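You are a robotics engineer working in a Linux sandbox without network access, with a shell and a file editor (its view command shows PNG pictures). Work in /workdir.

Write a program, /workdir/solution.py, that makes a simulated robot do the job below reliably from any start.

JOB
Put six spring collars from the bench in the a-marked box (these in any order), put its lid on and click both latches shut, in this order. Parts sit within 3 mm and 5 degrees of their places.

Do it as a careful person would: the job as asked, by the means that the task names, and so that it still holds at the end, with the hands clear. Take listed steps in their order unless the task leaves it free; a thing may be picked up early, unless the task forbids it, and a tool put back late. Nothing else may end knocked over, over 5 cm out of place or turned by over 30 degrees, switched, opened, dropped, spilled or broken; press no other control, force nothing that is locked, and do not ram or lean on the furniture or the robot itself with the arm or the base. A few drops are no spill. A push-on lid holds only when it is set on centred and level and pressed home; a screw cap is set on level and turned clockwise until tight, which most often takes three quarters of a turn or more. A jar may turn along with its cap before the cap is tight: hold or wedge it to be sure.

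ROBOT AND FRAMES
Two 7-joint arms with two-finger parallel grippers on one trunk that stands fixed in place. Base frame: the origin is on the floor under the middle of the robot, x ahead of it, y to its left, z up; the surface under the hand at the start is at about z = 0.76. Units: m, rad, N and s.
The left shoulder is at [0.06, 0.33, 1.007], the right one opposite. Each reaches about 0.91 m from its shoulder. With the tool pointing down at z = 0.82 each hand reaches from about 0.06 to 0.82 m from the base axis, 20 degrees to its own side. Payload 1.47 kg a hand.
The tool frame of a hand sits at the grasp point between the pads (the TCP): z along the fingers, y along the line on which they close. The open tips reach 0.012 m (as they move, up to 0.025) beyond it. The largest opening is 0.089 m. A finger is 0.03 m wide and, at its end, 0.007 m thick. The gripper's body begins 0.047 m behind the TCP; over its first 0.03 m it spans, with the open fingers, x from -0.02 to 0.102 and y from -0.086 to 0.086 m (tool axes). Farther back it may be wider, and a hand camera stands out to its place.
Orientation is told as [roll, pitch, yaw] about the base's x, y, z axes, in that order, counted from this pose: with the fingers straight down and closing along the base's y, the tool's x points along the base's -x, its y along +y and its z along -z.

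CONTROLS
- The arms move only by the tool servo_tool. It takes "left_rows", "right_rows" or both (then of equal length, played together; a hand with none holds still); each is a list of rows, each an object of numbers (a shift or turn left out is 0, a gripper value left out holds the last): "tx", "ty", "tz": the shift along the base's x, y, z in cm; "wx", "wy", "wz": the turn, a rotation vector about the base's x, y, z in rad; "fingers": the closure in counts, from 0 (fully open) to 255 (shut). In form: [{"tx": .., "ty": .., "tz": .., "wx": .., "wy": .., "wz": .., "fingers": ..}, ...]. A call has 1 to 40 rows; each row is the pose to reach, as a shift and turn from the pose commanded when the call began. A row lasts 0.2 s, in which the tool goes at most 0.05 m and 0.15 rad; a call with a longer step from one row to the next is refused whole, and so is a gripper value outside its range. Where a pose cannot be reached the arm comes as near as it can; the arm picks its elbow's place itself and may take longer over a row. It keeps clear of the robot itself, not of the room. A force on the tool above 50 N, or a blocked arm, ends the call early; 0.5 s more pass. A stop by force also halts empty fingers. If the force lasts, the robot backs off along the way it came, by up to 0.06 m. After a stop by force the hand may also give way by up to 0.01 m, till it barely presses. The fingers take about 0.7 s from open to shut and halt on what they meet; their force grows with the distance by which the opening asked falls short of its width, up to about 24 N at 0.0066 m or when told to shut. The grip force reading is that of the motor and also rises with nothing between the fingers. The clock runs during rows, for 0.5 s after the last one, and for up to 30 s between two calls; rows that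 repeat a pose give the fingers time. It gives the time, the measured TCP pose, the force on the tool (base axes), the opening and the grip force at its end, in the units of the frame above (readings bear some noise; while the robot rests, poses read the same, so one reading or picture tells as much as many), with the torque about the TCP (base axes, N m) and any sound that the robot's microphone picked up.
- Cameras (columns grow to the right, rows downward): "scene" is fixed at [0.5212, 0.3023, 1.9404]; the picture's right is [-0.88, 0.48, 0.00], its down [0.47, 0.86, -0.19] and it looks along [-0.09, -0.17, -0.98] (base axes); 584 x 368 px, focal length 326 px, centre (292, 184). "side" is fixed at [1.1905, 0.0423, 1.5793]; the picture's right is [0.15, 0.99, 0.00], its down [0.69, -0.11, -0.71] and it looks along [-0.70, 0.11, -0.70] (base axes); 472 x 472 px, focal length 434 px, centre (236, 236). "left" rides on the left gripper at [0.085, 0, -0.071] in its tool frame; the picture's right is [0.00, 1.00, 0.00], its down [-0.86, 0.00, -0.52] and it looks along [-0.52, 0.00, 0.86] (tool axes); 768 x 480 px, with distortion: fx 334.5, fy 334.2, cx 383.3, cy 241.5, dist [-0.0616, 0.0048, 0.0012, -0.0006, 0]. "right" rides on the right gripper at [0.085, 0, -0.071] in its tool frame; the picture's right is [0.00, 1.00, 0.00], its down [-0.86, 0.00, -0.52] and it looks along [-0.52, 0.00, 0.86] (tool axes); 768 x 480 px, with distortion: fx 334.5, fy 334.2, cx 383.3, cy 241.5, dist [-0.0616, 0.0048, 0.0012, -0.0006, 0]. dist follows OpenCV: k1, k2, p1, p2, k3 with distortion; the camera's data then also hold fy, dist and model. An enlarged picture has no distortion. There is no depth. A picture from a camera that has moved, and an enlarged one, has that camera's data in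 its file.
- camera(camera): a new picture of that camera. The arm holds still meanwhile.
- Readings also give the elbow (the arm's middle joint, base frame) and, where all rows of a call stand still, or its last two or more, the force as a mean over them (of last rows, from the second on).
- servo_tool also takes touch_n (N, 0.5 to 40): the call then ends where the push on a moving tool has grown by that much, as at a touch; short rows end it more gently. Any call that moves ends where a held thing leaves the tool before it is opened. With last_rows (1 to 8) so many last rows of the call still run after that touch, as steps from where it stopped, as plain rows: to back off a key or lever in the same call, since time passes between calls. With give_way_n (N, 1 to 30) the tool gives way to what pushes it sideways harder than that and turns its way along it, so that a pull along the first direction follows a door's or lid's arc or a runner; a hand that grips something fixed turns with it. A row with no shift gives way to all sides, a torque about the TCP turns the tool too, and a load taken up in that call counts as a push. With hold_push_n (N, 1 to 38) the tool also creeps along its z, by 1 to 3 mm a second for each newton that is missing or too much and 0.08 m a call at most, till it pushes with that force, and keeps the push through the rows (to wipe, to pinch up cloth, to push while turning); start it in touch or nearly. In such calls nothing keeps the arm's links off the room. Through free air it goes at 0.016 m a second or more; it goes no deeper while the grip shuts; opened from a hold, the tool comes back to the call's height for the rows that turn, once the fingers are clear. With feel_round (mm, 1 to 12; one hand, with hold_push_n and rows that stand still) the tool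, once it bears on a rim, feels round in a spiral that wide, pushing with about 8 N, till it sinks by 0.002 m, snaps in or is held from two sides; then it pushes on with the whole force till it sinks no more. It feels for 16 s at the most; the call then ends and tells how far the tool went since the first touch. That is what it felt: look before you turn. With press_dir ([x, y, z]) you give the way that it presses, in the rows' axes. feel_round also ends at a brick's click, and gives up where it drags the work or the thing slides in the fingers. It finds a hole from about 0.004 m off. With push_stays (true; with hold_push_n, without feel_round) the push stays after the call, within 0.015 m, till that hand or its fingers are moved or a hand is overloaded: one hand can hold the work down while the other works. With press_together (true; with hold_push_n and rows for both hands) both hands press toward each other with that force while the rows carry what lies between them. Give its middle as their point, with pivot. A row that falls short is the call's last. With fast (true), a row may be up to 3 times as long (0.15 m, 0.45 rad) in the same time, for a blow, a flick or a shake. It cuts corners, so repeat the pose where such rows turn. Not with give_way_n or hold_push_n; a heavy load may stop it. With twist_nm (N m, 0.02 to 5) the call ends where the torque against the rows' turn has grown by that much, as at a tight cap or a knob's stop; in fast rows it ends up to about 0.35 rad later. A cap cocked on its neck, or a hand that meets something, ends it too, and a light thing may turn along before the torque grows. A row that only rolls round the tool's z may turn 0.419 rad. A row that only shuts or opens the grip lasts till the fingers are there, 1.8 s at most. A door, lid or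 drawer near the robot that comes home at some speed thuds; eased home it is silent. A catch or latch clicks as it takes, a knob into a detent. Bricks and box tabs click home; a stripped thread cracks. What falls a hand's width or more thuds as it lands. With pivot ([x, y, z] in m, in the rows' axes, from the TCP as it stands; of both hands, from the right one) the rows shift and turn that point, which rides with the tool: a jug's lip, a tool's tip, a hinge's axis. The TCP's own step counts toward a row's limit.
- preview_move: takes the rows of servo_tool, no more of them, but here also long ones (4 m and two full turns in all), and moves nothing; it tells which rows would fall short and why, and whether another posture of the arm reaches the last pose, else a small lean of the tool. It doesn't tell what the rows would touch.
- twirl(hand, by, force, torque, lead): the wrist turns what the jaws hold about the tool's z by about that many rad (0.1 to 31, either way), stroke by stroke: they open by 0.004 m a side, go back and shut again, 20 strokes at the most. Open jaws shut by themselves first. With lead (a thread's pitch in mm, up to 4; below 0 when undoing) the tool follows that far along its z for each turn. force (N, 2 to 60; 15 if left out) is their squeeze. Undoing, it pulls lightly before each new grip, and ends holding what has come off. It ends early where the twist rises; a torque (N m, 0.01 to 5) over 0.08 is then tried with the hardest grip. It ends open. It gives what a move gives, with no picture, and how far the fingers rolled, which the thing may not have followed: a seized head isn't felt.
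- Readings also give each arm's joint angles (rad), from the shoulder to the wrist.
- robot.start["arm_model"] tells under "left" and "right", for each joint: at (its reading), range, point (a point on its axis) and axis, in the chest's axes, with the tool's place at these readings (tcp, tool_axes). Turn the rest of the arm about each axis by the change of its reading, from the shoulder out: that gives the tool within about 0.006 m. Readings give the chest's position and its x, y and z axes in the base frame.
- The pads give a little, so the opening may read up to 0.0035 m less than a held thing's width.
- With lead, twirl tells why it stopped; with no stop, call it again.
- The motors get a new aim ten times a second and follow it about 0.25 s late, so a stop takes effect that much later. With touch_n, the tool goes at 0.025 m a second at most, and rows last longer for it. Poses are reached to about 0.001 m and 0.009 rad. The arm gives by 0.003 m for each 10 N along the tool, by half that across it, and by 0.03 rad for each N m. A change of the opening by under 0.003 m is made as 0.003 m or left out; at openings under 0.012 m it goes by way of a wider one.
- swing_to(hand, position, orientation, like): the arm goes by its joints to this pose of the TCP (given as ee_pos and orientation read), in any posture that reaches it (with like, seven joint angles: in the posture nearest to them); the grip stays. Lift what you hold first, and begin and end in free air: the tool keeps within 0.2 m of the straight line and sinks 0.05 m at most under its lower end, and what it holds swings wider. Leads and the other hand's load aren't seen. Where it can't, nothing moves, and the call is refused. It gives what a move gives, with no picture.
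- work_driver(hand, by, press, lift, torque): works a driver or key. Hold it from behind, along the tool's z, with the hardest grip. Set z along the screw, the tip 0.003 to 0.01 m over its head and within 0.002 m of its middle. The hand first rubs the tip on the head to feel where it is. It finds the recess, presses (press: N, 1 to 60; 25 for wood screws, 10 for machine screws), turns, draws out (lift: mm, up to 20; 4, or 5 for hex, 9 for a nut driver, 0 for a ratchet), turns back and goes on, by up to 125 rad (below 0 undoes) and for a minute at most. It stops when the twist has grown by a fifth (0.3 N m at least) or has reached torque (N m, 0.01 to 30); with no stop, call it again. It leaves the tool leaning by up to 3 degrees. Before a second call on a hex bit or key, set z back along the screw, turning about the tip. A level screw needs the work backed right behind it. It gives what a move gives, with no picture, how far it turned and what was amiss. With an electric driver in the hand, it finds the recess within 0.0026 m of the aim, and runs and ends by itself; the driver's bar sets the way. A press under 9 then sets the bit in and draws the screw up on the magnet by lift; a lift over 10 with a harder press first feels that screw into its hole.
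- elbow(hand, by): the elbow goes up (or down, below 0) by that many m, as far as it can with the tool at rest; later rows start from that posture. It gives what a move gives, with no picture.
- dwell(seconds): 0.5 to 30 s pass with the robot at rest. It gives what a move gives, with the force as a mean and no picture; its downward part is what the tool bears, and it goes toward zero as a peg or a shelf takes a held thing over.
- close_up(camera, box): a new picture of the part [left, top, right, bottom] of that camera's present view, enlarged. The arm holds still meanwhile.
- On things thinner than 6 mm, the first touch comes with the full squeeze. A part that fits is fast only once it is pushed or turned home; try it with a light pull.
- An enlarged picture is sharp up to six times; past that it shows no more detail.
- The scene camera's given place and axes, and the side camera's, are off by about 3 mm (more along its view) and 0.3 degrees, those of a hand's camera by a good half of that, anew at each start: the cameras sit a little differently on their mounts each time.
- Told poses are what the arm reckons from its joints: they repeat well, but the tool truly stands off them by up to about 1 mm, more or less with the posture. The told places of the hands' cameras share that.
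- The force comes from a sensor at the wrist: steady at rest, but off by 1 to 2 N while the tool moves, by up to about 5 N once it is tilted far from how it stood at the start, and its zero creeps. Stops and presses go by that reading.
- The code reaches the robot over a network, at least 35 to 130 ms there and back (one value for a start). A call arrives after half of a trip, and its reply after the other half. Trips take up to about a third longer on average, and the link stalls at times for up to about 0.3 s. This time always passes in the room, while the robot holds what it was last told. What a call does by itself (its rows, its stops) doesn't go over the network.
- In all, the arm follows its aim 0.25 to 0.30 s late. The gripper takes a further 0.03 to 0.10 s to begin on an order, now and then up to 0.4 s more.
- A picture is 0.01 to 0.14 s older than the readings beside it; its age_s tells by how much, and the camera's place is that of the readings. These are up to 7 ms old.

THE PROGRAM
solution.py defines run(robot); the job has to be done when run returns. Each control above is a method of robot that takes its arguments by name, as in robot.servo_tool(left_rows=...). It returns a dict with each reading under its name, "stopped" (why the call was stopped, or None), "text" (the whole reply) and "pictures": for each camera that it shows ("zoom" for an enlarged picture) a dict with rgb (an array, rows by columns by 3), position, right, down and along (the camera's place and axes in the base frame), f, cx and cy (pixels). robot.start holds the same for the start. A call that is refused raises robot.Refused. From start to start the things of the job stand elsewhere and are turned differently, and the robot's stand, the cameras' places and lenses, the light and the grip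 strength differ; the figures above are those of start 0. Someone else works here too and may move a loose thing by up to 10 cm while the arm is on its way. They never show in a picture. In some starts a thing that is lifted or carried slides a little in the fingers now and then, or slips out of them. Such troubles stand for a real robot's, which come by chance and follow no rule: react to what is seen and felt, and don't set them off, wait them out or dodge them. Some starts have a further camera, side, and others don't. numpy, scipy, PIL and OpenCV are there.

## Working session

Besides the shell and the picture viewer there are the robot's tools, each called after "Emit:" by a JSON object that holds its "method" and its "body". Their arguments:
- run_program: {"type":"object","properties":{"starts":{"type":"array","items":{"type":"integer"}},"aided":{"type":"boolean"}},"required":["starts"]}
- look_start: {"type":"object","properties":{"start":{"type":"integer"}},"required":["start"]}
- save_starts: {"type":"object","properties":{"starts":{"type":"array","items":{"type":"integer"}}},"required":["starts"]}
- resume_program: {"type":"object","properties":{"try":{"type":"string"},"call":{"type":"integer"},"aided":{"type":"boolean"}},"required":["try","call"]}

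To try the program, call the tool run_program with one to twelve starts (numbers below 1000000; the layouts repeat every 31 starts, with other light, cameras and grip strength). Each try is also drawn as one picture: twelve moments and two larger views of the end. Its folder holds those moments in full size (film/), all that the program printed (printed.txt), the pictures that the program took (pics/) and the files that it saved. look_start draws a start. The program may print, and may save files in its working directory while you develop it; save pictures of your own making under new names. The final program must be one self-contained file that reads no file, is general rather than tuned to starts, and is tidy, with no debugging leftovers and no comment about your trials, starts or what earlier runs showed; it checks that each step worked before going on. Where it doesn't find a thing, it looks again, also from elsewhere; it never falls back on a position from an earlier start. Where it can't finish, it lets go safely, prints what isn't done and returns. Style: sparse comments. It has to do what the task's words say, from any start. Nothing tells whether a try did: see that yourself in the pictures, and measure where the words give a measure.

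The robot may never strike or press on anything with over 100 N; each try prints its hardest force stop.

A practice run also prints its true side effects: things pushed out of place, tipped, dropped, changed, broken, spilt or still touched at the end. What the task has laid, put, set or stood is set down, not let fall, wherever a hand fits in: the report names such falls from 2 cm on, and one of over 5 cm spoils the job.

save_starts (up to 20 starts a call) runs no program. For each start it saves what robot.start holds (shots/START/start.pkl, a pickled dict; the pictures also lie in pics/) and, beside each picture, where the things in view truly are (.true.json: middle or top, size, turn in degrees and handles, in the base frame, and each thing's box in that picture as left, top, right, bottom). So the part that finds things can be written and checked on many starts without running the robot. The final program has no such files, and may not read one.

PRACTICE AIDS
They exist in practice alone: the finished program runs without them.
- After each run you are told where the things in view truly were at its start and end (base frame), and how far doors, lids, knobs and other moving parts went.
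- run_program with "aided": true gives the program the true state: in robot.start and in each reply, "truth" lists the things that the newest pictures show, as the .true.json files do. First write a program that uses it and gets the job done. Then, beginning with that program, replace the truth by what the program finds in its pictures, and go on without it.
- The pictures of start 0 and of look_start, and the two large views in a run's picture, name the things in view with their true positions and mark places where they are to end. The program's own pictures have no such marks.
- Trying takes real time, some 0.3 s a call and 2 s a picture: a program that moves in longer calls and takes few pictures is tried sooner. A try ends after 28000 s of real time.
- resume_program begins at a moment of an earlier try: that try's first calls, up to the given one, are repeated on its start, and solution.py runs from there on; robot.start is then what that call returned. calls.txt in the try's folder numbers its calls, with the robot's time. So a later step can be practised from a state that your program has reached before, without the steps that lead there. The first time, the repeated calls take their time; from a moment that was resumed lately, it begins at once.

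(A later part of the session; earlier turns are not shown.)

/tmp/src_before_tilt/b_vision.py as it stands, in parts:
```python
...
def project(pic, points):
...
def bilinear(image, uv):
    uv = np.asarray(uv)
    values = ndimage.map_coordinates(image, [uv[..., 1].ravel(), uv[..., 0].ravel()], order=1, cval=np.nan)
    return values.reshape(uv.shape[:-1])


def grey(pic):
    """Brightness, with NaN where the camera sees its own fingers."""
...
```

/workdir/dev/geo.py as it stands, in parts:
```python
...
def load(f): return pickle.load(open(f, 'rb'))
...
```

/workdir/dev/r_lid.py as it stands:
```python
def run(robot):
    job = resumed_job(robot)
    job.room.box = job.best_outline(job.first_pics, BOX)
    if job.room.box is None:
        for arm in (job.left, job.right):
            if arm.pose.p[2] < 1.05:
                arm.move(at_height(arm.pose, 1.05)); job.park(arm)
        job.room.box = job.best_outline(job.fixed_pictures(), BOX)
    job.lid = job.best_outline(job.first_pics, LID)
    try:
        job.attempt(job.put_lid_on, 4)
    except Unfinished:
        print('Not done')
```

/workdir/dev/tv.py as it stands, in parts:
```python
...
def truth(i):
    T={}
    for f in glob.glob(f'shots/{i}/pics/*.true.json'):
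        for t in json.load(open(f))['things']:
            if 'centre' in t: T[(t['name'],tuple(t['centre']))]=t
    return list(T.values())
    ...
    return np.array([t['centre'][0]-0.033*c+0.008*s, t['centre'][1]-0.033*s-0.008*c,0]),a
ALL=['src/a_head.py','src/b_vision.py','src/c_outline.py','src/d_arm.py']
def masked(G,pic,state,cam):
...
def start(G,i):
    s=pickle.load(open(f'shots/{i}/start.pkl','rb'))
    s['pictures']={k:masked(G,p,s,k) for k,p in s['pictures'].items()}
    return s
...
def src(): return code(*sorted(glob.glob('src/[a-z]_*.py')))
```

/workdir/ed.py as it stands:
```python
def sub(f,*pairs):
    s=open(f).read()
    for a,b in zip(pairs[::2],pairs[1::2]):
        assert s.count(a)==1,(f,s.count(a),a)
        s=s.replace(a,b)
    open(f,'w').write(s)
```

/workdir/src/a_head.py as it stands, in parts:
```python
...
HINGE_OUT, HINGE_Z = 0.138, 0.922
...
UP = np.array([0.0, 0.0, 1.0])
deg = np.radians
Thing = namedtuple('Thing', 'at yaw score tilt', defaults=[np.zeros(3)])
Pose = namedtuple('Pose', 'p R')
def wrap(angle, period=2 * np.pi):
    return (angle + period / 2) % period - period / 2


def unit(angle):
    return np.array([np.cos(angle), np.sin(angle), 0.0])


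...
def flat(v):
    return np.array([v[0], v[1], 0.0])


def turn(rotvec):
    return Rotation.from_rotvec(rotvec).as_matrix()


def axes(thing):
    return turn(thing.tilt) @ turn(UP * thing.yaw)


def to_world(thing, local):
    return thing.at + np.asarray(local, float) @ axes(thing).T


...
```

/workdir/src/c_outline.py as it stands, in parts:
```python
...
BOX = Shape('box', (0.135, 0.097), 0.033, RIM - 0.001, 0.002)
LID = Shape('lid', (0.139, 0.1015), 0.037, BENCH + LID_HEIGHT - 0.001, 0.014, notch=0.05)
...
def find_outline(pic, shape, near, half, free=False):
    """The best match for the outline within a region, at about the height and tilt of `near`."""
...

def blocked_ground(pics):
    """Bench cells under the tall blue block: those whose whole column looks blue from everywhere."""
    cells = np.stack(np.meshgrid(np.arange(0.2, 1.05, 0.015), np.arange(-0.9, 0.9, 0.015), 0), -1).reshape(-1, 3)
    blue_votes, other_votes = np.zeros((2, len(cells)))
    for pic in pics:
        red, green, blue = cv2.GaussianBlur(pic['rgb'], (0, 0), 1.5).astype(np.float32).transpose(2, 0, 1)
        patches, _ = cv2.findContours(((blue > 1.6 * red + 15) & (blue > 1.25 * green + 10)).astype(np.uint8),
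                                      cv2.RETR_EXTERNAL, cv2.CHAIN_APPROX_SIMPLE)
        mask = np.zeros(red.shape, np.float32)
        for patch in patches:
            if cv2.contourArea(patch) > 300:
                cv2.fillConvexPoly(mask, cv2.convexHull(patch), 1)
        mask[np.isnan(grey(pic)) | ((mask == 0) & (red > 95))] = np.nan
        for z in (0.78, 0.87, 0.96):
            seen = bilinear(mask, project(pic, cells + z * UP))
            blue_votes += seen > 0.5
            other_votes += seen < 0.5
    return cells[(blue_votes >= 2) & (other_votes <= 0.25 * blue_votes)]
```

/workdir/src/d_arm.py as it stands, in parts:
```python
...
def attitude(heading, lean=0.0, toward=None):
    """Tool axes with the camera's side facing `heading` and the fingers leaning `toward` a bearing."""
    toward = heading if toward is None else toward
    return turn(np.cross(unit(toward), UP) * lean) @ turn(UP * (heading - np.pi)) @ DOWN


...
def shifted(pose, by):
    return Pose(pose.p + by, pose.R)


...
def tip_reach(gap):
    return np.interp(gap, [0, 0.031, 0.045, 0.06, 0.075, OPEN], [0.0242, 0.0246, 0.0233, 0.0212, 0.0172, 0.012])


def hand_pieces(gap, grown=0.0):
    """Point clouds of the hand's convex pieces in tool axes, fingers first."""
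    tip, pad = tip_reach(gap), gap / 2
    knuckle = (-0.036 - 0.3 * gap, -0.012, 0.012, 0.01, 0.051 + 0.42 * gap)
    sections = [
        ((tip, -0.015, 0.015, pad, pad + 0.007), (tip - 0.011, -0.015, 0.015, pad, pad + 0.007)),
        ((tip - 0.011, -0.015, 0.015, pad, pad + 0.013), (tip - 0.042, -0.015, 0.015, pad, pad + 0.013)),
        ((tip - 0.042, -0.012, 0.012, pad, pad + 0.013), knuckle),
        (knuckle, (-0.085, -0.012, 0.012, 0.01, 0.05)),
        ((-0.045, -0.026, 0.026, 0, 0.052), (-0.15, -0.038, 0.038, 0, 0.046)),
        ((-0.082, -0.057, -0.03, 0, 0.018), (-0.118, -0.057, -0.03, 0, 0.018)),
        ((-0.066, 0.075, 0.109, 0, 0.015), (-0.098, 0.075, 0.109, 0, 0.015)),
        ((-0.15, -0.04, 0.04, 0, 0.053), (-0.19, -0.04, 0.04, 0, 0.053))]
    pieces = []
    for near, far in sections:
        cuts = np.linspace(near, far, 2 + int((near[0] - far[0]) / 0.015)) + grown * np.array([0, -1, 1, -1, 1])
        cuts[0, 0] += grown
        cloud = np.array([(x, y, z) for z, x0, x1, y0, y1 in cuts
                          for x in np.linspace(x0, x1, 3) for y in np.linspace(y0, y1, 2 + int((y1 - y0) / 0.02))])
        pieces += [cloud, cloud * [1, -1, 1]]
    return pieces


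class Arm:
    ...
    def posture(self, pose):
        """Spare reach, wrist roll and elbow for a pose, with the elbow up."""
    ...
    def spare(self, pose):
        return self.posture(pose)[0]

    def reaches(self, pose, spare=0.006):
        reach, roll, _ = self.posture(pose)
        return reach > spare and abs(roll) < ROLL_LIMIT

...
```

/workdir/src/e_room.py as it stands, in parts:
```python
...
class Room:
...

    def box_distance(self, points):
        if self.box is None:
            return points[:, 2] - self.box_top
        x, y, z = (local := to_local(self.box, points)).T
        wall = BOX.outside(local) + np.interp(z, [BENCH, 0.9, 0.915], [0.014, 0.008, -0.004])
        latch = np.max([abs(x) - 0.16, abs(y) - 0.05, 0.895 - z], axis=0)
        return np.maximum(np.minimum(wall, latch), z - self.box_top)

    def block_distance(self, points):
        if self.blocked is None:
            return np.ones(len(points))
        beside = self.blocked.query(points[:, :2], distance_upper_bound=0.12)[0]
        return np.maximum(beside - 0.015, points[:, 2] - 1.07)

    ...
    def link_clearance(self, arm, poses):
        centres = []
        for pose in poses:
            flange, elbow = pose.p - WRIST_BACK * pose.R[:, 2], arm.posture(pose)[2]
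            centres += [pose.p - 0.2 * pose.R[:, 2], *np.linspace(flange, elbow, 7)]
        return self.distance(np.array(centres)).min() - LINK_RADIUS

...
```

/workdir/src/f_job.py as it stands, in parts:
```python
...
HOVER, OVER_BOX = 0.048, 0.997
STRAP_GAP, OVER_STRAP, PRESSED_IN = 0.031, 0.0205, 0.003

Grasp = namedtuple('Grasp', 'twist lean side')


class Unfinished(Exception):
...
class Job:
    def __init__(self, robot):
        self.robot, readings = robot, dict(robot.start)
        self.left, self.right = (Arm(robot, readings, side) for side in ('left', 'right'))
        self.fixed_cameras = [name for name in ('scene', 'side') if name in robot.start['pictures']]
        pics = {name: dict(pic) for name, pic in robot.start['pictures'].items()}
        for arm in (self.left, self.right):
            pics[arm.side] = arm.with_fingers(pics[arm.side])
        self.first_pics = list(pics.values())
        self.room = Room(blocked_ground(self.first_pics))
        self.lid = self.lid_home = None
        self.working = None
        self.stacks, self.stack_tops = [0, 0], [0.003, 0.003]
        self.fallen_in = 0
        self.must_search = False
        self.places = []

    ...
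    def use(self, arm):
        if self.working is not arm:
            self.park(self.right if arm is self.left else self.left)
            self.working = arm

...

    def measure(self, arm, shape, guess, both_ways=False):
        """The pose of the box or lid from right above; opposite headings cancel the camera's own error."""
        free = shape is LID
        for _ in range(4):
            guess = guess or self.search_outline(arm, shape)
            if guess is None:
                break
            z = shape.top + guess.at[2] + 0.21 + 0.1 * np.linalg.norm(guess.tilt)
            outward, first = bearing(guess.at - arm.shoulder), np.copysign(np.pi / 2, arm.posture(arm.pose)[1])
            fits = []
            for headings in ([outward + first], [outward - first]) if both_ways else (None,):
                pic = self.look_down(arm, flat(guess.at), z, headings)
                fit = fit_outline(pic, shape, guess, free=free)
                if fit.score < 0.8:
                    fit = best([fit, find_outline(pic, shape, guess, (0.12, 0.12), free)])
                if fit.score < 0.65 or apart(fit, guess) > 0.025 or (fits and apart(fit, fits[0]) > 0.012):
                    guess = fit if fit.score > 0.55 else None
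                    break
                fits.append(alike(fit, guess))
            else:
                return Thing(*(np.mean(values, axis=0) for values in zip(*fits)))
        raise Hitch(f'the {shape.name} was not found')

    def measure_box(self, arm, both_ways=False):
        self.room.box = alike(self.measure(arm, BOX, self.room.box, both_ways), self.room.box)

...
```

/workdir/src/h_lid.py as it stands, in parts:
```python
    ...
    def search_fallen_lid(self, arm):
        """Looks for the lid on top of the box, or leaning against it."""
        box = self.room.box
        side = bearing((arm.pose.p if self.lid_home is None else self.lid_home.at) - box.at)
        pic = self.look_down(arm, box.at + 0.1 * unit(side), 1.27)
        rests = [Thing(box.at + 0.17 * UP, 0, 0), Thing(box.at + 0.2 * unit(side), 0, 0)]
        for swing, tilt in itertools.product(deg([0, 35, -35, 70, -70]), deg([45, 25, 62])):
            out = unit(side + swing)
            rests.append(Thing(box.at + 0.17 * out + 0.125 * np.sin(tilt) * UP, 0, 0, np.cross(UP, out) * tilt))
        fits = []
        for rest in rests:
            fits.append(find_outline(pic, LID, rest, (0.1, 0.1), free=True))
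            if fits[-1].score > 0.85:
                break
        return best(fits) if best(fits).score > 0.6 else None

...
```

View /workdir/runs/020_start13/film.png

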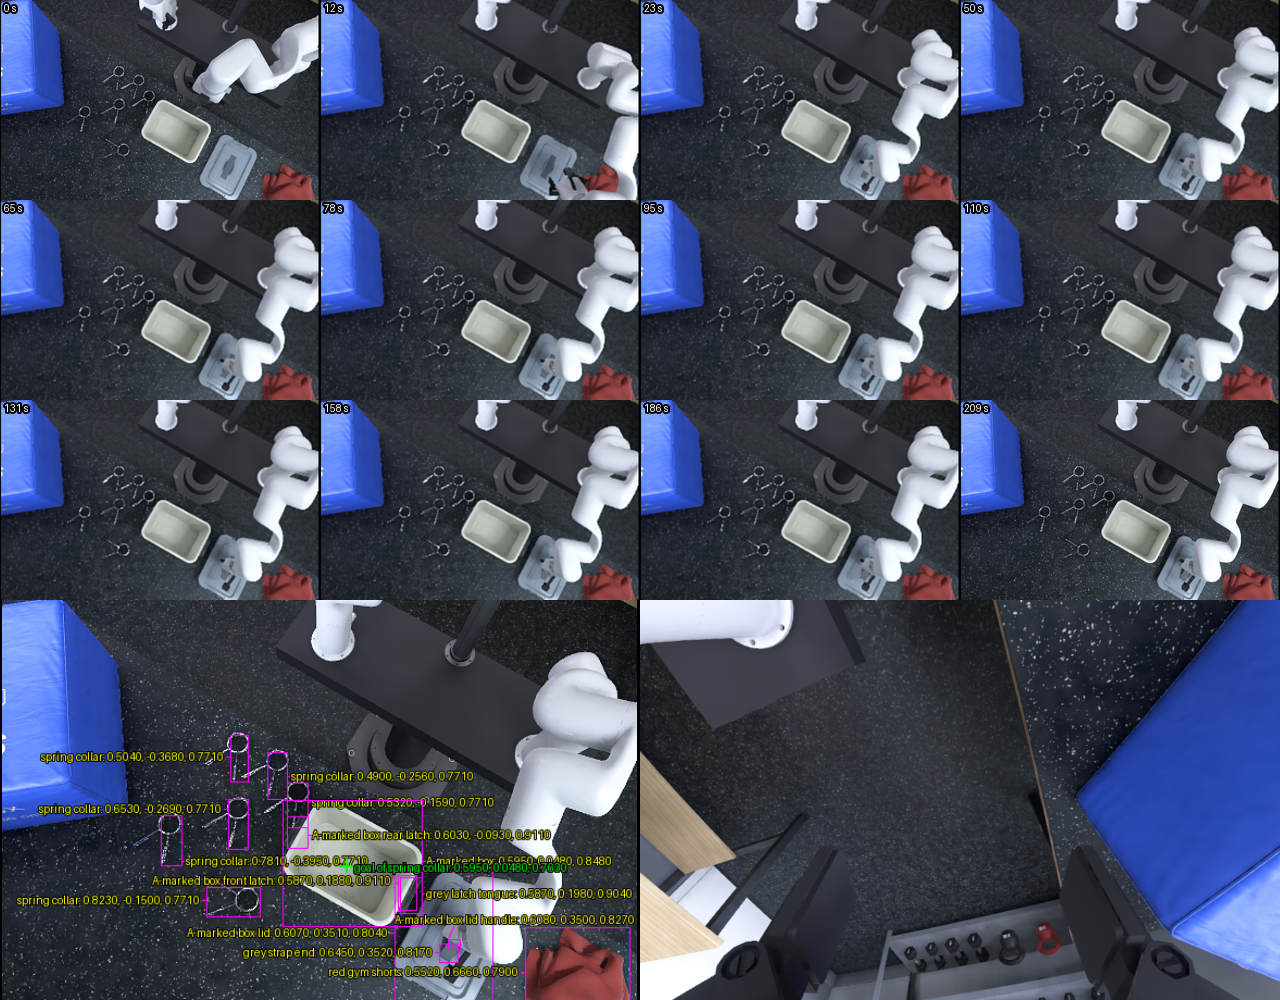

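```bash
cd /workdir; cat ed.py; python3 - <<'E'
from ed import sub
sub('src/c_outline.py', '''def blocked_ground(pics):''', '''def blueness(pic, shape, thing):
    """The tint just inside an outline: the lid is bluer than the box."""
    uv = project(pic, to_world(thing, shape.points - 0.005 * shape.normals) + shape.top * UP)
    uv = uv[np.isfinite(bilinear(grey(pic), uv))]
    red, blue = (bilinear(pic['rgb'][:, :, k] + 5.0, uv) for k in (0, 2))
    return np.median(np.log(blue / red)) if len(uv) else np.nan


def blocked_ground(pics):''')
sub('src/f_job.py', '''        self.lid = self.lid_home = None
''', '''        self.lid = self.lid_home = self.box_tint = None
''', '''                if fit.score < 0.65 or''', '''                if shape is LID:
                    fit = self.vetted_lid(pic, fit)
                elif self.box_tint is None and arm is self.left and fit.score >= 0.65:
                    self.box_tint = blueness(pic, BOX, fit)
                if fit.score < 0.65 or''',
'''    def measure(self, arm''', '''    def vetted_lid(self, pic, fit):
        return fit if blueness(pic, LID, fit) > self.box_tint + 0.08 else fit._replace(score=0.0)

    def measure(self, arm''')
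sub('src/h_lid.py', '''            fits.append(find_outline(pic, LID, rest, (0.1, 0.1), free=True))''', '''            fits.append(self.vetted_lid(pic, find_outline(pic, LID, rest, (0.1, 0.1), free=True)))''',
'''Thing(box.at + 0.2 * unit(side), 0, 0)]''', '''Thing(box.at + 0.28 * unit(side), 0, 0)]''')
sub('dev/r_lid.py', '''    job.lid = job''', '''    job.use(job.left); job.measure_box(job.left); print('tint', job.box_tint)
    job.lid = job''')
E
./build.sh dev dev/resume.py dev/r_lid.py
```

```text
def sub(f,*pairs):
    s=open(f).read()
    for a,b in zip(pairs[::2],pairs[1::2]):
        assert s.count(a)==1,(f,s.count(a),a)
        s=s.replace(a,b)
    open(f,'w').write(s)
1251 solution.py
```

Emit:
{"method": "resume_program", "body": {"try": "012_start13", "call": 157, "aided": true}}

```text
start 13: the program ran to its end; ended at 345 s after 42 calls; force stops 0; side effects: none; picture: runs/021_start13/film.png
truly, at the start (base frame, m): spring collar middle [0.504, -0.368, 0.771], turned 4.0 degrees; A-marked box top [0.595, 0.048, 0.763], turned -87.0 degrees; spring collar middle [0.781, -0.395, 0.771], turned 1.0 degrees; spring collar middle [0.653, -0.269, 0.771], turned -3.0 degrees; spring collar middle [0.823, -0.15, 0.771], turned -62.0 degrees; spring collar middle [0.49, -0.256, 0.771], turned -6.0 degrees; spring collar middle [0.532, -0.159, 0.771], turned 0.0 degrees; A-marked box middle [0.595, 0.048, 0.848], turned -87.0 degrees; A-marked box lid middle [0.592, 0.36, 0.768], turned 2.0 degrees; A-marked box front latch middle [0.587, 0.188, 0.911], turned to 165.0 degrees (shut 0.0, open 165.0); grey latch tongue middle [0.587, 0.198, 0.904], turned to 0.0 degrees (shut 0.0, open 20.0); A-marked box rear latch middle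 [0.603, -0.093, 0.911], turned to 165.0 degrees (shut 0.0, open 165.0); grey latch tongue middle [0.603, -0.102, 0.904], turned to 0.0 degrees (shut 0.0, open 20.0); collar grip middle [0.469, -0.268, 0.775], turned to -0.0 degrees (shut 0.0, open 40.0); collar grip middle [0.512, -0.173, 0.775], turned to -0.0 degrees (shut 0.0, open 40.0)
truly, at the end (base frame, m): spring collar middle [0.582, 0.09, 0.774], turned -87.0 degrees; A-marked box top [0.595, 0.048, 0.763], turned -87.0 degrees; spring collar middle [0.582, 0.085, 0.795], turned -87.0 degrees; spring collar middle [0.577, 0.095, 0.815], turned -84.0 degrees; spring collar middle [0.605, 0.01, 0.816], turned 97.0 degrees; A-marked box middle [0.595, 0.048, 0.848], turned -87.0 degrees; A-marked box lid middle [0.594, 0.049, 0.933], turned -87.0 degrees; grey strap end middle [0.592, 0.09, 0.937], turned to 0.0 degrees (shut 0.0, open 33.0); A-marked box lid handle middle [0.594, 0.049, 0.937], slid to -0.0 (shut 0.0, open 0.022); grey strap end middle [0.596, 0.009, 0.937], turned to 0.0 degrees (shut 0.0, open 33.0); grey latch tongue middle [0.586, 0.198, 0.904], turned to 0.0 degrees (shut 0.0, open 20.0); A-marked box rear latch middle [0.604, -0.092, 0.911], turned to 165.0 degrees (shut 0.0, open 165.0); collar grip middle [0.561, 0.113, 0.819], turned to -0.0 degrees (shut 0.0, open 40.0); grey latch tongue middle [0.604, -0.102, 0.904], turned to 0.0 degrees (shut 0.0, open 20.0); collar grip middle [0.621, -0.008, 0.819], turned to -0.0 degrees (shut 0.0, open 40.0); collar grip middle [0.567, 0.104, 0.799], turned to -0.0 degrees (shut 0.0, open 40.0)
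truly, parts that move: A-marked box front latch turns from 0 (shut) to 165 (open) degrees: 165 at the start, 165 to 165 on the way, 165 at the end; grey latch tongue turns from 0 (shut) to 20 (open) degrees: 0 at the start, 0 to 0 on the way, 0 at the end; A-marked box rear latch turns from 0 (shut) to 165 (open) degrees: 165 at the start, 165 to 165 on the way, 165 at the end; grey latch tongue turns from 0 (shut) to 20 (open) degrees: 0 at the start, 0 to 0 on the way, 0 at the end; collar grip turns from 0 (shut) to 40 (open) degrees: -0 at the start, -0 to -0 on the way, -0 at the end; collar grip turns from 0 (shut) to 40 (open) degrees: -0 at the start, -0 to -0 on the way, -0 at the end; collar grip turns from 0 (shut) to 40 (open) degrees: -0 at the start, -0 to -0 on the way, -0 at the end; A-marked box lid handle slides from 0 (shut) to 22 (open) mm: -0 at the start, -0 to 8.6 on the way, -0 at the end
tint 0.04685293542155522
lid level [ 0.1114 -0.6764  6.7   ] [ 0.2 -1.   0.3] [-0.17 -0.13 -0.06]
lid level pressed [ 0.3114 -1.6764 -1.4   ] [ 3.3 -4.8  3.2] [ 0.08  0.15 -0.02]
lid on box [ 1.4978  2.3428 -2.8745] 0.22597245635914037 [0.2308 0.1678 0.    ] 1.0
```

```bash
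cd /workdir; cut -c1-230 runs/021_start13/log.txt | tail -32; ls runs/021_start13/*.png
```

```text
14 298.5 go<look_down<measure<put_lid_on l 20 [0.5917, 0.346, 0.9126] F [-1.0, 0.6, -0.7] gap 0.0223 q 1.2 0.8 -1.4 1.8 0.5 1.2 0.7 ez 1.20   
15 300.5 go<look_down<measure<put_lid_on l 7 [0.5938, 0.3325, 0.9202] F [-1.6, 1.1, -1.4] gap 0.0223 q 1.3 1.1 -1.5 1.8 0.6 1.2 1.3 ez 1.14   
16 300.5 picture<look_down<measure<put_lid_on left
17 302.4 raise_elbow<go<look_down<measure<measure_box<put_lid_on l 0 [0.5939, 0.3323, 0.9204] F [-1.6, 1.1, -1.2] gap 0.0223 q 0.8 0.4 -0.7 1.8 -0.3 1.1 1.9 ez 1.25   
19 305.7 go<look_down<measure<measure_box<put_lid_on l 12 [0.5748, 0.0178, 1.0406] F [-1.7, 0.9, -2.2] gap 0.0223 q 1.0 0.6 -0.4 1.2 -0.3 1.5 1.8 ez 1.22   
20 305.7 picture<look_down<measure<measure_box<put_lid_on left
22 310.7 go<look_down<measure<measure_box<put_lid_on l 20 [0.6017, 0.0697, 1.0423] F [0.8, 0.1, 1.2] gap 0.0223 q 0.3 0.5 0.0 1.2 0.3 1.5 -1.1 ez 1.24   
23 312.5 go<look_down<measure<measure_box<put_lid_on l 6 [0.6096, 0.0815, 1.0412] F [1.1, -0.2, 2.2] gap 0.0223 q 0.1 0.6 0.2 1.1 0.4 1.6 -1.8 ez 1.23   
24 312.5 picture<look_down<measure<measure_box<put_lid_on left
26 317.8 go<pick_lid<put_lid_on l 22 [0.59, 0.3614, 0.8318] F [-0.3, 0.3, 0.3] gap 0.0312 q 0.2 0.4 -0.3 2.0 0.1 0.8 -0.1 ez 1.26   
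27 318.8 pick_lid<put_lid_on l 2 [0.5905, 0.3609, 0.8045] F [-0.2, 0.3, 0.3] gap 0.0312 q 0.2 0.4 -0.3 2.0 0.2 0.8 -0.1 ez 1.25   
28 321.2 touch<pick_lid<put_lid_on l 14 [0.5906, 0.3609, 0.7946] F [-0.4, 0.0, 0.4] gap 0.0312 q 0.2 0.5 -0.3 2.0 0.2 0.7 -0.1 ez 1.25 TOUCH  
29 322.0 grip<pick_lid<put_lid_on l 1 [0.5906, 0.361, 0.7947] F [-0.4, 0.1, 0.1] gap 0.0312 q 0.2 0.5 -0.3 2.0 0.2 0.7 -0.1 ez 1.25   
30 323.6 press<pick_lid<put_lid_on l 5 [0.5923, 0.3612, 0.7923] F [-1.1, 0.3, 7.8] gap 0.0312 q 0.2 0.5 -0.3 2.0 0.2 0.7 -0.1 ez 1.25   
31 324.6 grip<pick_lid<put_lid_on l 1 [0.5925, 0.3606, 0.7926] F [-1.8, 0.1, 10.2] gap 0.0269 q 0.2 0.5 -0.3 2.0 0.2 0.7 -0.1 ez 1.25   
32 326.0 grip<pick_lid<put_lid_on l 1 [0.5928, 0.3603, 0.7935] F [-0.1, 0.5, 2.2] gap 0.0305 q 0.2 0.5 -0.3 2.0 0.2 0.7 -0.1 ez 1.25   
33 327.6 press<pick_lid<put_lid_on l 5 [0.5935, 0.3607, 0.7919] F [-2.0, -0.3, 9.3] gap 0.0312 q 0.2 0.5 -0.3 2.0 0.2 0.7 -0.1 ez 1.24   
34 328.8 grip<pick_lid<put_lid_on l 1 [0.5939, 0.3605, 0.7926] F [-2.6, -0.2, 12.2] gap 0.0269 q 0.2 0.5 -0.3 2.0 0.2 0.7 -0.1 ez 1.25   
35 335.0 carry_lid<put_lid_on l 27 [0.5926, 0.0486, 0.9942] F [-0.4, 0.3, -0.6] gap 0.0269 q 0.5 0.5 0.0 1.4 -0.0 1.3 -1.0 ez 1.25   
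      truth ('LID', 0.593, 0.051, 0.961, -87.0, 0)
36 338.0 touch<put_lid_on l 14 [0.594, 0.0482, 0.9672] F [0.2, -1.0, 0.3] gap 0.0269 q 0.5 0.5 0.0 1.4 -0.0 1.3 -1.0 ez 1.25 TOUCH  
      truth ('LID', 0.594, 0.05, 0.942, -87.0, 0)
 ## lid level ##   ## [ 0.1114 -0.6764  6.7   ] ##   ## [ 0.2 -1.   0.3] ##   ## [-0.17 -0.13 -0.06]
37 339.7 press<put_lid_on l 5 [0.5942, 0.0472, 0.9591] F [3.3, -4.8, 3.2] gap 0.0269 q 0.5 0.5 0.0 1.4 -0.0 1.2 -1.0 ez 1.24   
      truth ('LID', 0.594, 0.049, 0.935, -87.0, 0)
 ## lid level pressed ##   ## [ 0.3114 -1.6764 -1.4   ] ##   ## [ 3.3 -4.8  3.2] ##   ## [ 0.08  0.15 -0.02]
38 341.6 grip<put_lid_on l 1 [0.5947, 0.0474, 0.9595] F [-0.1, 0.8, 2.1] gap 0.0329 q 0.5 0.5 0.0 1.4 -0.0 1.3 -1.0 ez 1.24   
      truth ('LID', 0.594, 0.049, 0.933, -87.0, 0)
39 342.8 rise<put_lid_on l 3 [0.5928, 0.0495, 0.9935] F [-0.2, 0.1, 0.5] gap 0.0329 q 0.5 0.5 0.0 1.4 -0.0 1.3 -1.0 ez 1.25   
41 344.7 go<look_down<measure<put_lid_on l 6 [0.5931, 0.0853, 1.0465] F [0.9, -0.5, 1.6] gap 0.0329 q 0.2 0.2 0.1 1.6 0.5 1.2 -1.5 ez 1.28   
42 344.7 picture<look_down<measure<put_lid_on left
 ## lid on box ##   ## [ 1.4978  2.3428 -2.8745] ##   ## 0.22597245635914037 ##   ## [0.2308 0.1678 0.    ] ##   ## 1.0
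runs/021_start13/film.png
runs/021_start13/v001.png
runs/021_start13/v002.png
runs/021_start13/v003.png
runs/021_start13/v004.png
runs/021_start13/v009.png
runs/021_start13/v012.png
runs/021_start13/v016.png
runs/021_start13/v020.png
runs/021_start13/v024.png
runs/021_start13/v042.png
```

Emit:
{"method": "resume_program", "body": {"try": "012_start5", "call": 174, "aided": true}}

```text
start 5: the program ran to its end; ended at 365 s after 40 calls; force stops 0; side effects: none; picture: runs/022_start5/film.png
truly, at the start (base frame, m): spring collar middle [0.858, -0.044, 0.771], turned -69.0 degrees; A-marked box top [0.7, 0.24, 0.763], turned 109.0 degrees; spring collar middle [0.545, -0.227, 0.771], turned 14.0 degrees; spring collar middle [0.761, -0.227, 0.771], turned -15.0 degrees; spring collar middle [0.558, -0.106, 0.771], turned -13.0 degrees; spring collar middle [0.572, -0.004, 0.771], turned 4.0 degrees; spring collar middle [0.715, -0.111, 0.771], turned -4.0 degrees; A-marked box middle [0.7, 0.24, 0.848], turned 109.0 degrees; A-marked box lid middle [0.657, 0.565, 0.768], turned 4.0 degrees; A-marked box rear latch middle [0.655, 0.373, 0.911], turned to 165.0 degrees (shut 0.0, open 165.0); collar grip middle [0.536, -0.115, 0.775], turned to -0.0 degrees (shut 0.0, open 40.0); grey latch tongue middle [0.652, 0.382, 0.904], turned to 0.0 degrees (shut 0.0, open 20.0); collar grip middle [0.53, -0.245, 0.775], turned to -0.0 degrees (shut 0.0, open 40.0); collar grip middle [0.554, -0.02, 0.775], turned to -0.0 degrees (shut 0.0, open 40.0); A-marked box front latch middle [0.745, 0.107, 0.911], turned to 165.0 degrees (shut 0.0, open 165.0); grey latch tongue middle [0.748, 0.097, 0.904], turned to 0.0 degrees (shut 0.0, open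 20.0)
truly, at the end (base frame, m): spring collar middle [0.676, 0.277, 0.774], turned -71.0 degrees; A-marked box top [0.7, 0.24, 0.763], turned 109.0 degrees; spring collar middle [0.725, 0.203, 0.774], turned 113.0 degrees; spring collar middle [0.674, 0.281, 0.795], turned -71.0 degrees; spring collar middle [0.721, 0.206, 0.795], turned 109.0 degrees; spring collar middle [0.676, 0.278, 0.816], turned -68.0 degrees; spring collar middle [0.723, 0.205, 0.816], turned 110.0 degrees; A-marked box middle [0.7, 0.24, 0.848], turned 109.0 degrees; A-marked box lid middle [0.699, 0.241, 0.933], turned -71.0 degrees; grey strap end middle [0.686, 0.279, 0.937], turned to 0.0 degrees (shut 0.0, open 33.0); A-marked box lid handle middle [0.699, 0.241, 0.937], slid to -0.0 (shut 0.0, open 0.022); grey strap end middle [0.712, 0.203, 0.937], turned to 0.0 degrees (shut 0.0, open 33.0); A-marked box rear latch middle [0.655, 0.373, 0.911], turned to 165.0 degrees (shut 0.0, open 165.0); grey latch tongue middle [0.652, 0.382, 0.904], turned to 0.0 degrees (shut 0.0, open 20.0); A-marked box front latch middle [0.745, 0.107, 0.911], turned to 165.0 degrees (shut 0.0, open 165.0); collar grip middle [0.656, 0.291, 0.819], turned to -0.0 degrees (shut 0.0, open 40.0)
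truly, parts that move: A-marked box rear latch turns from 0 (shut) to 165 (open) degrees: 165 at the start, 165 to 165 on the way, 165 at the end; collar grip turns from 0 (shut) to 40 (open) degrees: -0 at the start, -0 to -0 on the way, -0 at the end; grey latch tongue turns from 0 (shut) to 20 (open) degrees: 0 at the start, 0 to 0 on the way, 0 at the end; collar grip turns from 0 (shut) to 40 (open) degrees: -0 at the start, -0 to -0 on the way, -0 at the end; collar grip turns from 0 (shut) to 40 (open) degrees: -0 at the start, -0 to -0 on the way, -0 at the end; A-marked box front latch turns from 0 (shut) to 165 (open) degrees: 165 at the start, 165 to 165 on the way, 165 at the end; grey latch tongue turns from 0 (shut) to 20 (open) degrees: 0 at the start, 0 to 0 on the way, 0 at the end; grey strap end turns from 0 (shut) to 33 (open) degrees: -0 at the start, -0 to -0 on the way, -0 at the end
tint -0.06287522360904307
lid level [ 0.3248 -0.0072  6.9   ] [ 0.3 -1.1  0.2] [-0.2  -0.11 -0.05]
lid level pressed [ 0.3248 -2.2072 -1.2   ] [ 2.4 -4.   3. ] [ 0.27  0.04 -0.05]
lid on box [ 1.4364  1.2136 -1.3332] -0.09098010568830717 [ 0.1149 -0.0541  0.    ] 1.0
```

Emit:
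{"method": "resume_program", "body": {"try": "012_start1", "call": 109, "aided": true}}

```text
start 1: the program ran to its end; ended at 284 s after 43 calls; force stops 0; side effects: none; picture: runs/023_start1/film.png
truly, at the start (base frame, m): spring collar middle [0.671, -0.371, 0.771], turned -9.0 degrees; A-marked box top [0.594, 0.086, 0.763], turned -30.0 degrees; spring collar middle [0.469, -0.267, 0.771], turned -8.0 degrees; spring collar middle [0.618, -0.26, 0.771], turned -1.0 degrees; spring collar middle [0.753, -0.169, 0.771], turned -87.0 degrees; spring collar middle [0.451, -0.158, 0.771], turned 6.0 degrees; spring collar middle [0.489, -0.397, 0.771], turned -24.0 degrees; A-marked box middle [0.594, 0.086, 0.848], turned -30.0 degrees; A-marked box lid middle [0.573, 0.411, 0.768], turned 4.0 degrees; A-marked box front latch middle [0.473, 0.156, 0.911], turned to 165.0 degrees (shut 0.0, open 165.0); grey latch tongue middle [0.464, 0.161, 0.904], turned to 0.0 degrees (shut 0.0, open 20.0); collar grip middle [0.433, -0.173, 0.775], turned to -0.0 degrees (shut 0.0, open 40.0); collar grip middle [0.448, -0.278, 0.775], turned to -0.0 degrees (shut 0.0, open 40.0); collar grip middle [0.466, -0.402, 0.775], turned to -0.0 degrees (shut 0.0, open 40.0); collar grip middle [0.598, -0.273, 0.775], turned to -0.0 degrees (shut 0.0, open 40.0); collar grip middle [0.65, -0.382, 0.775], turned to -0.0 degrees (shut 0.0, open 40.0)
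truly, at the end (base frame, m): spring collar middle [0.561, 0.097, 0.774], turned -30.0 degrees; A-marked box top [0.594, 0.086, 0.763], turned -30.0 degrees; spring collar middle [0.638, 0.075, 0.774], turned 150.0 degrees; spring collar middle [0.553, 0.099, 0.795], turned -29.0 degrees; spring collar middle [0.556, 0.1, 0.815], turned -29.0 degrees; spring collar middle [0.637, 0.074, 0.795], turned 151.0 degrees; spring collar middle [0.636, 0.076, 0.816], turned 149.0 degrees; A-marked box middle [0.594, 0.086, 0.848], turned -30.0 degrees; A-marked box lid middle [0.593, 0.086, 0.933], turned -30.0 degrees; grey strap end middle [0.558, 0.107, 0.937], turned to 0.0 degrees (shut 0.0, open 33.0); A-marked box lid handle middle [0.593, 0.086, 0.937], slid to -0.0 (shut 0.0, open 0.022); grey strap end middle [0.628, 0.066, 0.937], turned to 0.0 degrees (shut 0.0, open 33.0); grey latch tongue middle [0.464, 0.161, 0.904], turned to 0.0 degrees (shut 0.0, open 20.0); A-marked box rear latch middle [0.716, 0.015, 0.911], turned to 165.0 degrees (shut 0.0, open 165.0); collar grip middle [0.532, 0.097, 0.819], turned to -0.0 degrees (shut 0.0, open 40.0); grey latch tongue middle [0.724, 0.01, 0.904], turned to 0.0 degrees (shut 0.0, open 20.0)
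truly, parts that move: A-marked box front latch turns from 0 (shut) to 165 (open) degrees: 165 at the start, 165 to 165 on the way, 165 at the end; grey latch tongue turns from 0 (shut) to 20 (open) degrees: 0 at the start, 0 to 0 on the way, 0 at the end; collar grip turns from 0 (shut) to 40 (open) degrees: -0 at the start, -0 to -0 on the way, -0 at the end; collar grip turns from 0 (shut) to 40 (open) degrees: -0 at the start, -0 to -0 on the way, -0 at the end; collar grip turns from 0 (shut) to 40 (open) degrees: -0 at the start, -0 to -0 on the way, -0 at the end; collar grip turns from 0 (shut) to 40 (open) degrees: -0 at the start, -0 to -0 on the way, -0 at the end; collar grip turns from 0 (shut) to 40 (open) degrees: -0 at the start, -0 to -0 on the way, -0 at the end; grey latch tongue turns from 0 (shut) to 20 (open) degrees: 0 at the start, 0 to 0 on the way, 0 at the end
tint -0.10452097011999661
lid level [ 1.0132 -0.3039  5.7   ] [ 3.4 -1.6 -1. ] [-0.17 -0.1  -0.02]
lid level pressed [ 0.9132 -1.1039 -2.    ] [ 2.2 -3.1  7.2] [0.13 0.26 0.08]
lid on box [ 2.6131 -0.5243  1.1132] -0.011011107770196813 [0.3759 0.1987 0.    ] 1.0
```

```bash
cd /workdir; cat dev/t_plan.py | head -40; grep -l "heard: click" runs/*/printed.txt runs/*/log.txt 2>/dev/null; ls runs/010_start8 | head -40
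```

```text
from tv import *
G=code(*sorted(glob.glob('src/[a-z]_*.py'))); globals().update(G)
class Fake: pass
for i in map(int,sys.argv[1:]) if sys.argv[1:] else range(31):
    r=Fake(); r.start=pickle.load(open(f'shots/{i}/start.pkl','rb')); j=Job(r); T=truth(i)
    b=[t for t in T if t['name']=='A-marked box'][0]
    j.room.box=Thing(flat(b['centre']),np.radians(b['yaw']),1)
    j.room.collars=[Thing(*ring_of(t),1) for t in T if t['name']=='spring collar']; j.places=[c.at for c in j.room.collars]
    j.working=j.left; out=[]; t0=time.time(); worst=0
    try:
      while j.wanted() and len(out)<20:
        t1=time.time(); act,arm,c,g,w=j.choose(); worst=max(worst,time.time()-t1); j.working=arm; j.room.collars=j.others(c)
        if act==j.pack: j.stacks[w]+=1; out.append(f'{arm.side[0].upper()}{w}'+('' if g.twist==0 else '*'))
        else: j.room.collars.append(w); out.append(f'{arm.side[0]}{np.degrees(g.lean):.0f}')
    except Hitch as h: out.append('FAIL '+str([c.at.round(2) for c in j.room.collars]))
    print(i,' '.join(out),'t %.1f worst %.1f'%(time.time()-t0,worst),flush=True)
runs/009_start8/printed.txt
calls.txt
film
film.png
pics
printed.txt
solution.py
v001_hover.pkl
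v001_hover.png
v002_low.pkl
v002_low.png
v003_down.pkl
v003_down.png
v004_held.pkl
v004_held.png
v005_sc.pkl
v005_sc.png
v006_over.pkl
v006_over.png
v007_in.pkl
v007_in.png
v008_free.pkl
v008_free.png
v009_out.pkl
v009_out.png
v010_hover.pkl
v010_hover.png
v011_low.pkl
v011_low.png
v012_down.pkl
v012_down.png
v013_held.pkl
v013_held.png
v014_sc.pkl
v014_sc.png
v015_over.pkl
v015_over.png
v016_in.pkl
v016_in.png
v017_free.pkl
v017_free.png
```

View /workdir/runs/021_start13/v042.png

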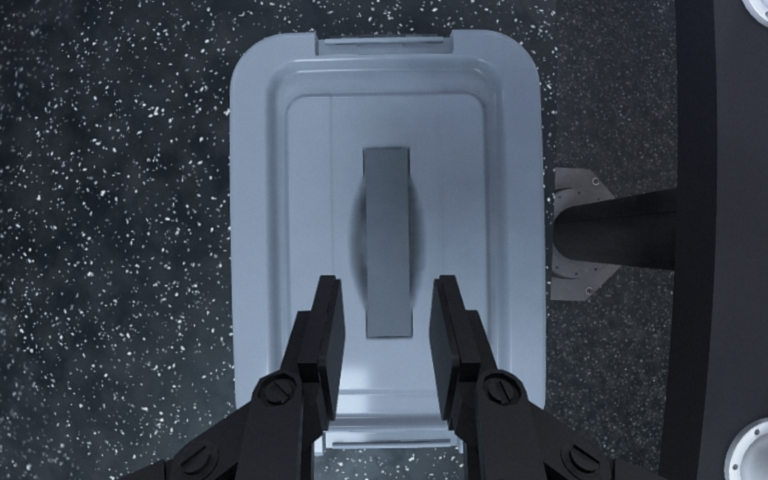

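```bash
cd /workdir; python3 - <<'E'
from ed import sub
sub('src/d_arm.py', '''def hand_pieces(gap, grown=0.0):''', '''def hand_pieces(gap, grown=0.0, step=0.015):''',
'''2 + int((near[0] - far[0]) / 0.015))''', '''2 + int((near[0] - far[0]) / step))''',
'''                          for x in np.linspace(x0, x1, 3) for y in np.linspace(y0, y1, 2 + int((y1 - y0) / 0.02))])''',
'''                          for x in np.linspace(x0, x1, 1 + round(0.03 / step))
                          for y in np.linspace(y0, y1, 2 + int(0.75 * (y1 - y0) / step))])''')
sub('src/e_room.py', '''    def box_distance(self, points):''', '''    def box_distance(self, points, flaps=True):''',
'''        latch = np.max([abs(x) - 0.16, abs(y) - 0.05, 0.895 - z], axis=0)
''', '''        out, low = (0.16, 0.895) if flaps else (0.142, 0.914)
        latch = np.max([abs(x) - out, abs(y) - 0.05, low - z], axis=0)
''')
E
cat > src/i_latch.py <<'E'

    # -------- latches

    def latch(self, end):
        """The middle of a latch's hinge, with x pointing away from the box."""
        frame = self.room.box._replace(yaw=self.room.box.yaw + np.pi * end)
        return frame._replace(at=to_world(frame, [HINGE_OUT, 0, HINGE_Z]))

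    def flick_poses(self, latch, R):
        """The shut fingers' upper edge goes under the hanging flap and carries it round its hinge."""
        local = axes(latch).T @ R
        finger = FINGERTIPS @ local.T
        inward_up = finger[:, 2] - finger[:, 0]
        tip = FINGERTIPS[:, 2] > FINGERTIPS[:, 2].max() - 0.001
        from_side = local[1, 2] / np.hypot(*local[:2, 2])
        along = -np.clip(2 * from_side, -1, 1) * (FLAP_HALF - 0.012) - finger[tip][inward_up[tip].argmax(), 1]
        lead = finger[np.where(abs(finger[:, 1] + along) < FLAP_HALF, inward_up, -1).argmax()]
        path = [(0.045, -0.04), (0.006, -0.04), (0.005, -0.026),
                *((FLAP_ARC * np.sin(a), -FLAP_ARC * np.cos(a)) for a in deg(np.arange(25, 136, 11))), (0.04, 0.03)]
        return [Pose(to_world(latch, [out - lead[0], along, up - lead[2]]), R) for out, up in path]

    def flick_plans(self, arm, latch):
        options = itertools.product(range(-120, 121, 15), (60, 52, 68, 45), (0, 90, -90, 45, -45))
        for side, lean, roll in sorted(options, key=lambda o: abs(o[0]) / 8 + abs(o[1] - 60) + abs(o[2]) / 45):
            toward = latch.yaw + np.pi + deg(side)
            poses = self.flick_poses(latch, attitude(toward + deg(roll), deg(lean), toward))
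            some = [poses[k] for k in (0, 1, 2, 4, 8, -2, -1)]
            if all(arm.reaches(pose, 0.012) and arm.spare(pose) < 0.3 for pose in some):
                points = np.vstack([pose.p + SHUT_HAND @ pose.R.T for pose in some])
                if (self.room.box_distance(points, flaps=False).min() > 0.005 and self.room.block_distance(points).min() > 0.02
                        and self.room.link_clearance(arm, some) > 0.02):
                    yield (side, lean, roll), poses

    def pinch_plans(self, arm, latch):
        """One finger in the lid's groove and the other outside the flap, as upright as the reach allows."""
        options = itertools.product((0, 4, 8), (0, 8, -8, 16, -16, 24, -24, 30, -30), (90, -90))
        for outward, lean, side in sorted(options, key=lambda o: 3 * o[0] + abs(o[1])):
            R = turn(-deg(outward) * axes(latch)[:, 1]) @ attitude(latch.yaw + deg(side), deg(lean))
            aim = flat(to_world(latch, [-0.007, 0, 0])) + (GROOVE + 0.015 * abs(R[2, 0]) + 0.02 * abs(R[2, 1])) * UP
            pose = Pose(aim - tip_reach(PINCH_GAP) * R[:, 2], R)
            if arm.reaches(shifted(pose, 0.015 * UP), 0.004) and abs(arm.posture(pose)[1]) < 2.7:
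                yield (outward, lean, side), pose
E
python3 - <<'E'
from ed import sub
sub('/workdir/src/f_job.py', '''STRAP_GAP, OVER_STRAP, PRESSED_IN = 0.031, 0.0205, 0.003
''', '''STRAP_GAP, OVER_STRAP, PRESSED_IN = 0.031, 0.0205, 0.003
FLAP_HALF, FLAP_ARC, GROOVE, PINCH_GAP = 0.043, 0.0205, 0.9348, 0.042
FINGERTIPS = np.vstack(hand_pieces(0, step=0.002)[:4])
SHUT_HAND = np.vstack(hand_pieces(0, step=0.005)[:8] + hand_pieces(0)[8:])
''')
E
cat > dev/t_latch.py <<'E'
from tv import *
G=src(); globals().update(G)
class Fake: pass
print(len(FINGERTIPS), len(SHUT_HAND))
for i in map(int,sys.argv[1:]) if sys.argv[1:] else range(31):
    r=Fake(); r.start=pickle.load(open(f'shots/{i}/start.pkl','rb')); j=Job(r); T=truth(i)
    b=[t for t in T if t['name']=='A-marked box'][0]
    j.room.box=Thing(flat(b['centre']),np.radians(b['yaw']),1); j.room.box_top=0.941
    t0=time.time(); out=''
    for end in (0,1):
        L=j.latch(end); out+=' | (%.2f,%.2f) %4.0f'%(*L.at[:2],np.degrees(wrap(L.yaw)))
        for arm in (j.left,j.right):
            f=next(j.flick_plans(arm,L),[None])[0]; p=next(j.pinch_plans(arm,L),[None])[0]
            out+=' %s:%s%s'%(arm.side[0].upper(),str(f or '-').replace(' ',''),str(p and p[:2] or '-').replace(' ',''))
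    print(i,out,'t %.1f'%(time.time()-t0),flush=True)
E
cd dev && cd .. && PYTHONPATH=dev python3 dev/t_latch.py
```

```text
Traceback (most recent call last):
  File "/workdir/dev/t_latch.py", line 2, in <module>
    G=src(); globals().update(G)
  File "/workdir/dev/tv.py", line 32, in src
    def src(): return code(*sorted(glob.glob('src/[a-z]_*.py')))
                      ~~~~^^^^^^^^^^^^^^^^^^^^^^^^^^^^^^^^^^^^^^
  File "/workdir/dev/tv.py", line 5, in code
    exec(compile(''.join(open(f).read() for f in parts),'src','exec'),g); return g
    ~~~~^^^^^^^^^^^^^^^^^^^^^^^^^^^^^^^^^^^^^^^^^^^^^^^^^^^^^^^^^^^^^^^^
  File "src", line 5, in <module>
ModuleNotFoundError: No module named 'cv2'
```

```bash
cd /workdir; echo $PYTHONPATH; python3 dev/t_latch.py
```

```text
4160 2550
0  | (0.39,0.20) -149 L:(30,60,0)(0,0) R:(0,60,0)(0,0) | (0.62,0.34)   31 L:(60,60,0)(0,0) R:-- t 0.2
1  | (0.71,0.02)  -30 L:-(8,0) R:(-60,60,0)(0,16) | (0.47,0.15)  150 L:(-60,60,0)(0,0) R:(0,60,0)(0,0) t 0.2
2  | (0.74,0.17)  -74 L:(-45,60,0)(0,8) R:(-30,60,0)- | (0.66,0.43)  106 L:(0,60,0)(0,0) R:-- t 0.2
3  | (0.55,0.29)   73 L:(0,60,0)(0,0) R:-- | (0.47,0.03) -107 L:(0,60,0)(0,0) R:(15,60,0)(0,0) t 0.2
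4  | (0.67,0.04)  -26 L:-(0,0) R:(-60,60,0)(0,8) | (0.42,0.17)  154 L:(-75,68,90)(0,0) R:(0,60,0)(0,0) t 0.5
5  | (0.66,0.37)  109 L:(0,60,0)(0,0) R:-- | (0.74,0.11)  -71 L:(-60,60,0)(0,8) R:(-30,60,0)(0,30) t 0.2
6  | (0.64,0.34)   77 L:(15,60,0)(0,0) R:-- | (0.58,0.07) -103 L:(-15,60,0)(0,0) R:(0,60,0)(0,0) t 0.2
7  | (0.57,0.34)   55 L:(15,60,0)(0,0) R:-- | (0.41,0.11) -125 L:(0,60,0)(0,0) R:(30,60,0)(0,0) t 0.2
8  | (0.52,0.42)   89 L:(0,60,0)(0,0) R:-- | (0.52,0.14)  -91 L:(0,60,0)(0,0) R:(0,60,0)(0,0) t 0.2
9  | (0.54,0.26)   67 L:(0,60,0)(0,0) R:-- | (0.43,0.01) -113 L:(0,60,0)(0,0) R:(30,60,0)(0,0) t 0.2
10  | (0.47,-0.01)  -97 L:(-15,60,0)(0,0) R:(0,60,0)(0,0) | (0.51,0.26)   83 L:(0,60,0)(0,0) R:-(0,24) t 0.3
11  | (0.48,0.36)  107 L:(0,60,0)(0,0) R:-(8,30) | (0.57,0.10)  -73 L:(-30,60,0)(0,0) R:(0,60,0)(0,0) t 0.3
12  | (0.64,0.01)  -50 L:-(0,0) R:(-30,60,0)(0,0) | (0.47,0.22)  130 L:(-30,60,0)(0,0) R:(30,60,0)(0,8) t 0.3
13  | (0.60,-0.09)  -87 L:(-60,60,0)(0,0) R:(0,60,0)(0,0) | (0.59,0.19)   93 L:(0,60,0)(0,0) R:(75,68,90)(0,16) t 0.2
14  | (0.55,0.09)  -99 L:(0,60,0)(0,0) R:(0,60,0)(0,0) | (0.60,0.37)   81 L:(0,60,0)(0,0) R:-- t 0.2
15  | (0.40,0.25)  163 L:-(0,0) R:(0,60,0)(0,0) | (0.66,0.17)  -17 L:-(0,0) R:(-75,68,90)(0,24) t 1.0
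16  | (0.46,0.24) -174 L:(60,60,0)(0,0) R:(0,60,0)(0,8) | (0.74,0.27)    6 L:-(0,0) R:-- t 0.5
17  | (0.69,0.20)   32 L:(60,60,0)(0,0) R:-- | (0.46,0.06) -148 L:(0,60,0)(0,0) R:(-30,60,0)(0,0) t 0.2
18  | (0.73,0.14)  -58 L:(-75,68,90)(0,8) R:(-30,60,0)(0,30) | (0.58,0.38)  122 L:(0,60,0)(0,0) R:-- t 0.5
19  | (0.42,0.37)  145 L:(-45,60,0)(0,0) R:(45,60,0)(0,24) | (0.65,0.21)  -35 L:(-75,68,90)(0,0) R:(-45,60,0)(0,24) t 0.2
20  | (0.47,0.05) -122 L:(0,60,0)(0,0) R:(15,60,0)(0,0) | (0.62,0.29)   58 L:(15,60,0)(0,0) R:-- t 0.2
21  | (0.37,0.05) -153 L:(0,60,0)(0,0) R:(-30,60,0)(0,0) | (0.62,0.17)   27 L:(45,60,0)(0,0) R:-(8,24) t 0.2
22  | (0.50,0.04)  -65 L:(-45,60,0)(0,0) R:(0,60,0)(0,0) | (0.38,0.29)  115 L:(-30,60,0)(0,0) R:(60,60,0)(0,8) t 0.1
23  | (0.51,-0.00) -114 L:(0,60,0)(0,0) R:(0,60,0)(0,0) | (0.62,0.25)   66 L:(15,60,0)(0,0) R:-- t 0.2
24  | (0.58,0.36)   75 L:(0,60,0)(0,0) R:-- | (0.51,0.09) -105 L:(0,60,0)(0,0) R:(0,60,0)(0,0) t 0.2
25  | (0.41,0.26) -174 L:(60,68,0)(0,0) R:(0,60,0)(0,8) | (0.69,0.28)    6 L:-(0,0) R:-- t 0.7
26  | (0.45,0.32)  102 L:(0,60,0)(0,0) R:-(0,24) | (0.50,0.06)  -78 L:(-30,60,0)(0,0) R:(0,60,0)(0,0) t 0.3
27  | (0.49,0.00)  -77 L:(-30,60,-45)(0,0) R:(0,60,0)(0,0) | (0.43,0.27)  103 L:(-15,60,0)(0,0) R:(75,68,90)(0,8) t 0.2
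28  | (0.50,0.21)  133 L:(-30,60,0)(0,0) R:(30,60,0)(0,8) | (0.69,0.01)  -47 L:-(4,0) R:(-30,60,0)(0,8) t 0.3
29  | (0.36,0.21)  137 L:(-60,68,0)(0,0) R:(15,60,0)(0,0) | (0.56,0.02)  -43 L:-(0,0) R:(-15,60,0)(0,0) t 0.6
30  | (0.41,0.06)  179 L:(30,60,0)(0,0) R:(0,60,0)(0,0) | (0.68,0.06)   -1 L:-(0,0) R:-(0,24) t 0.6
```

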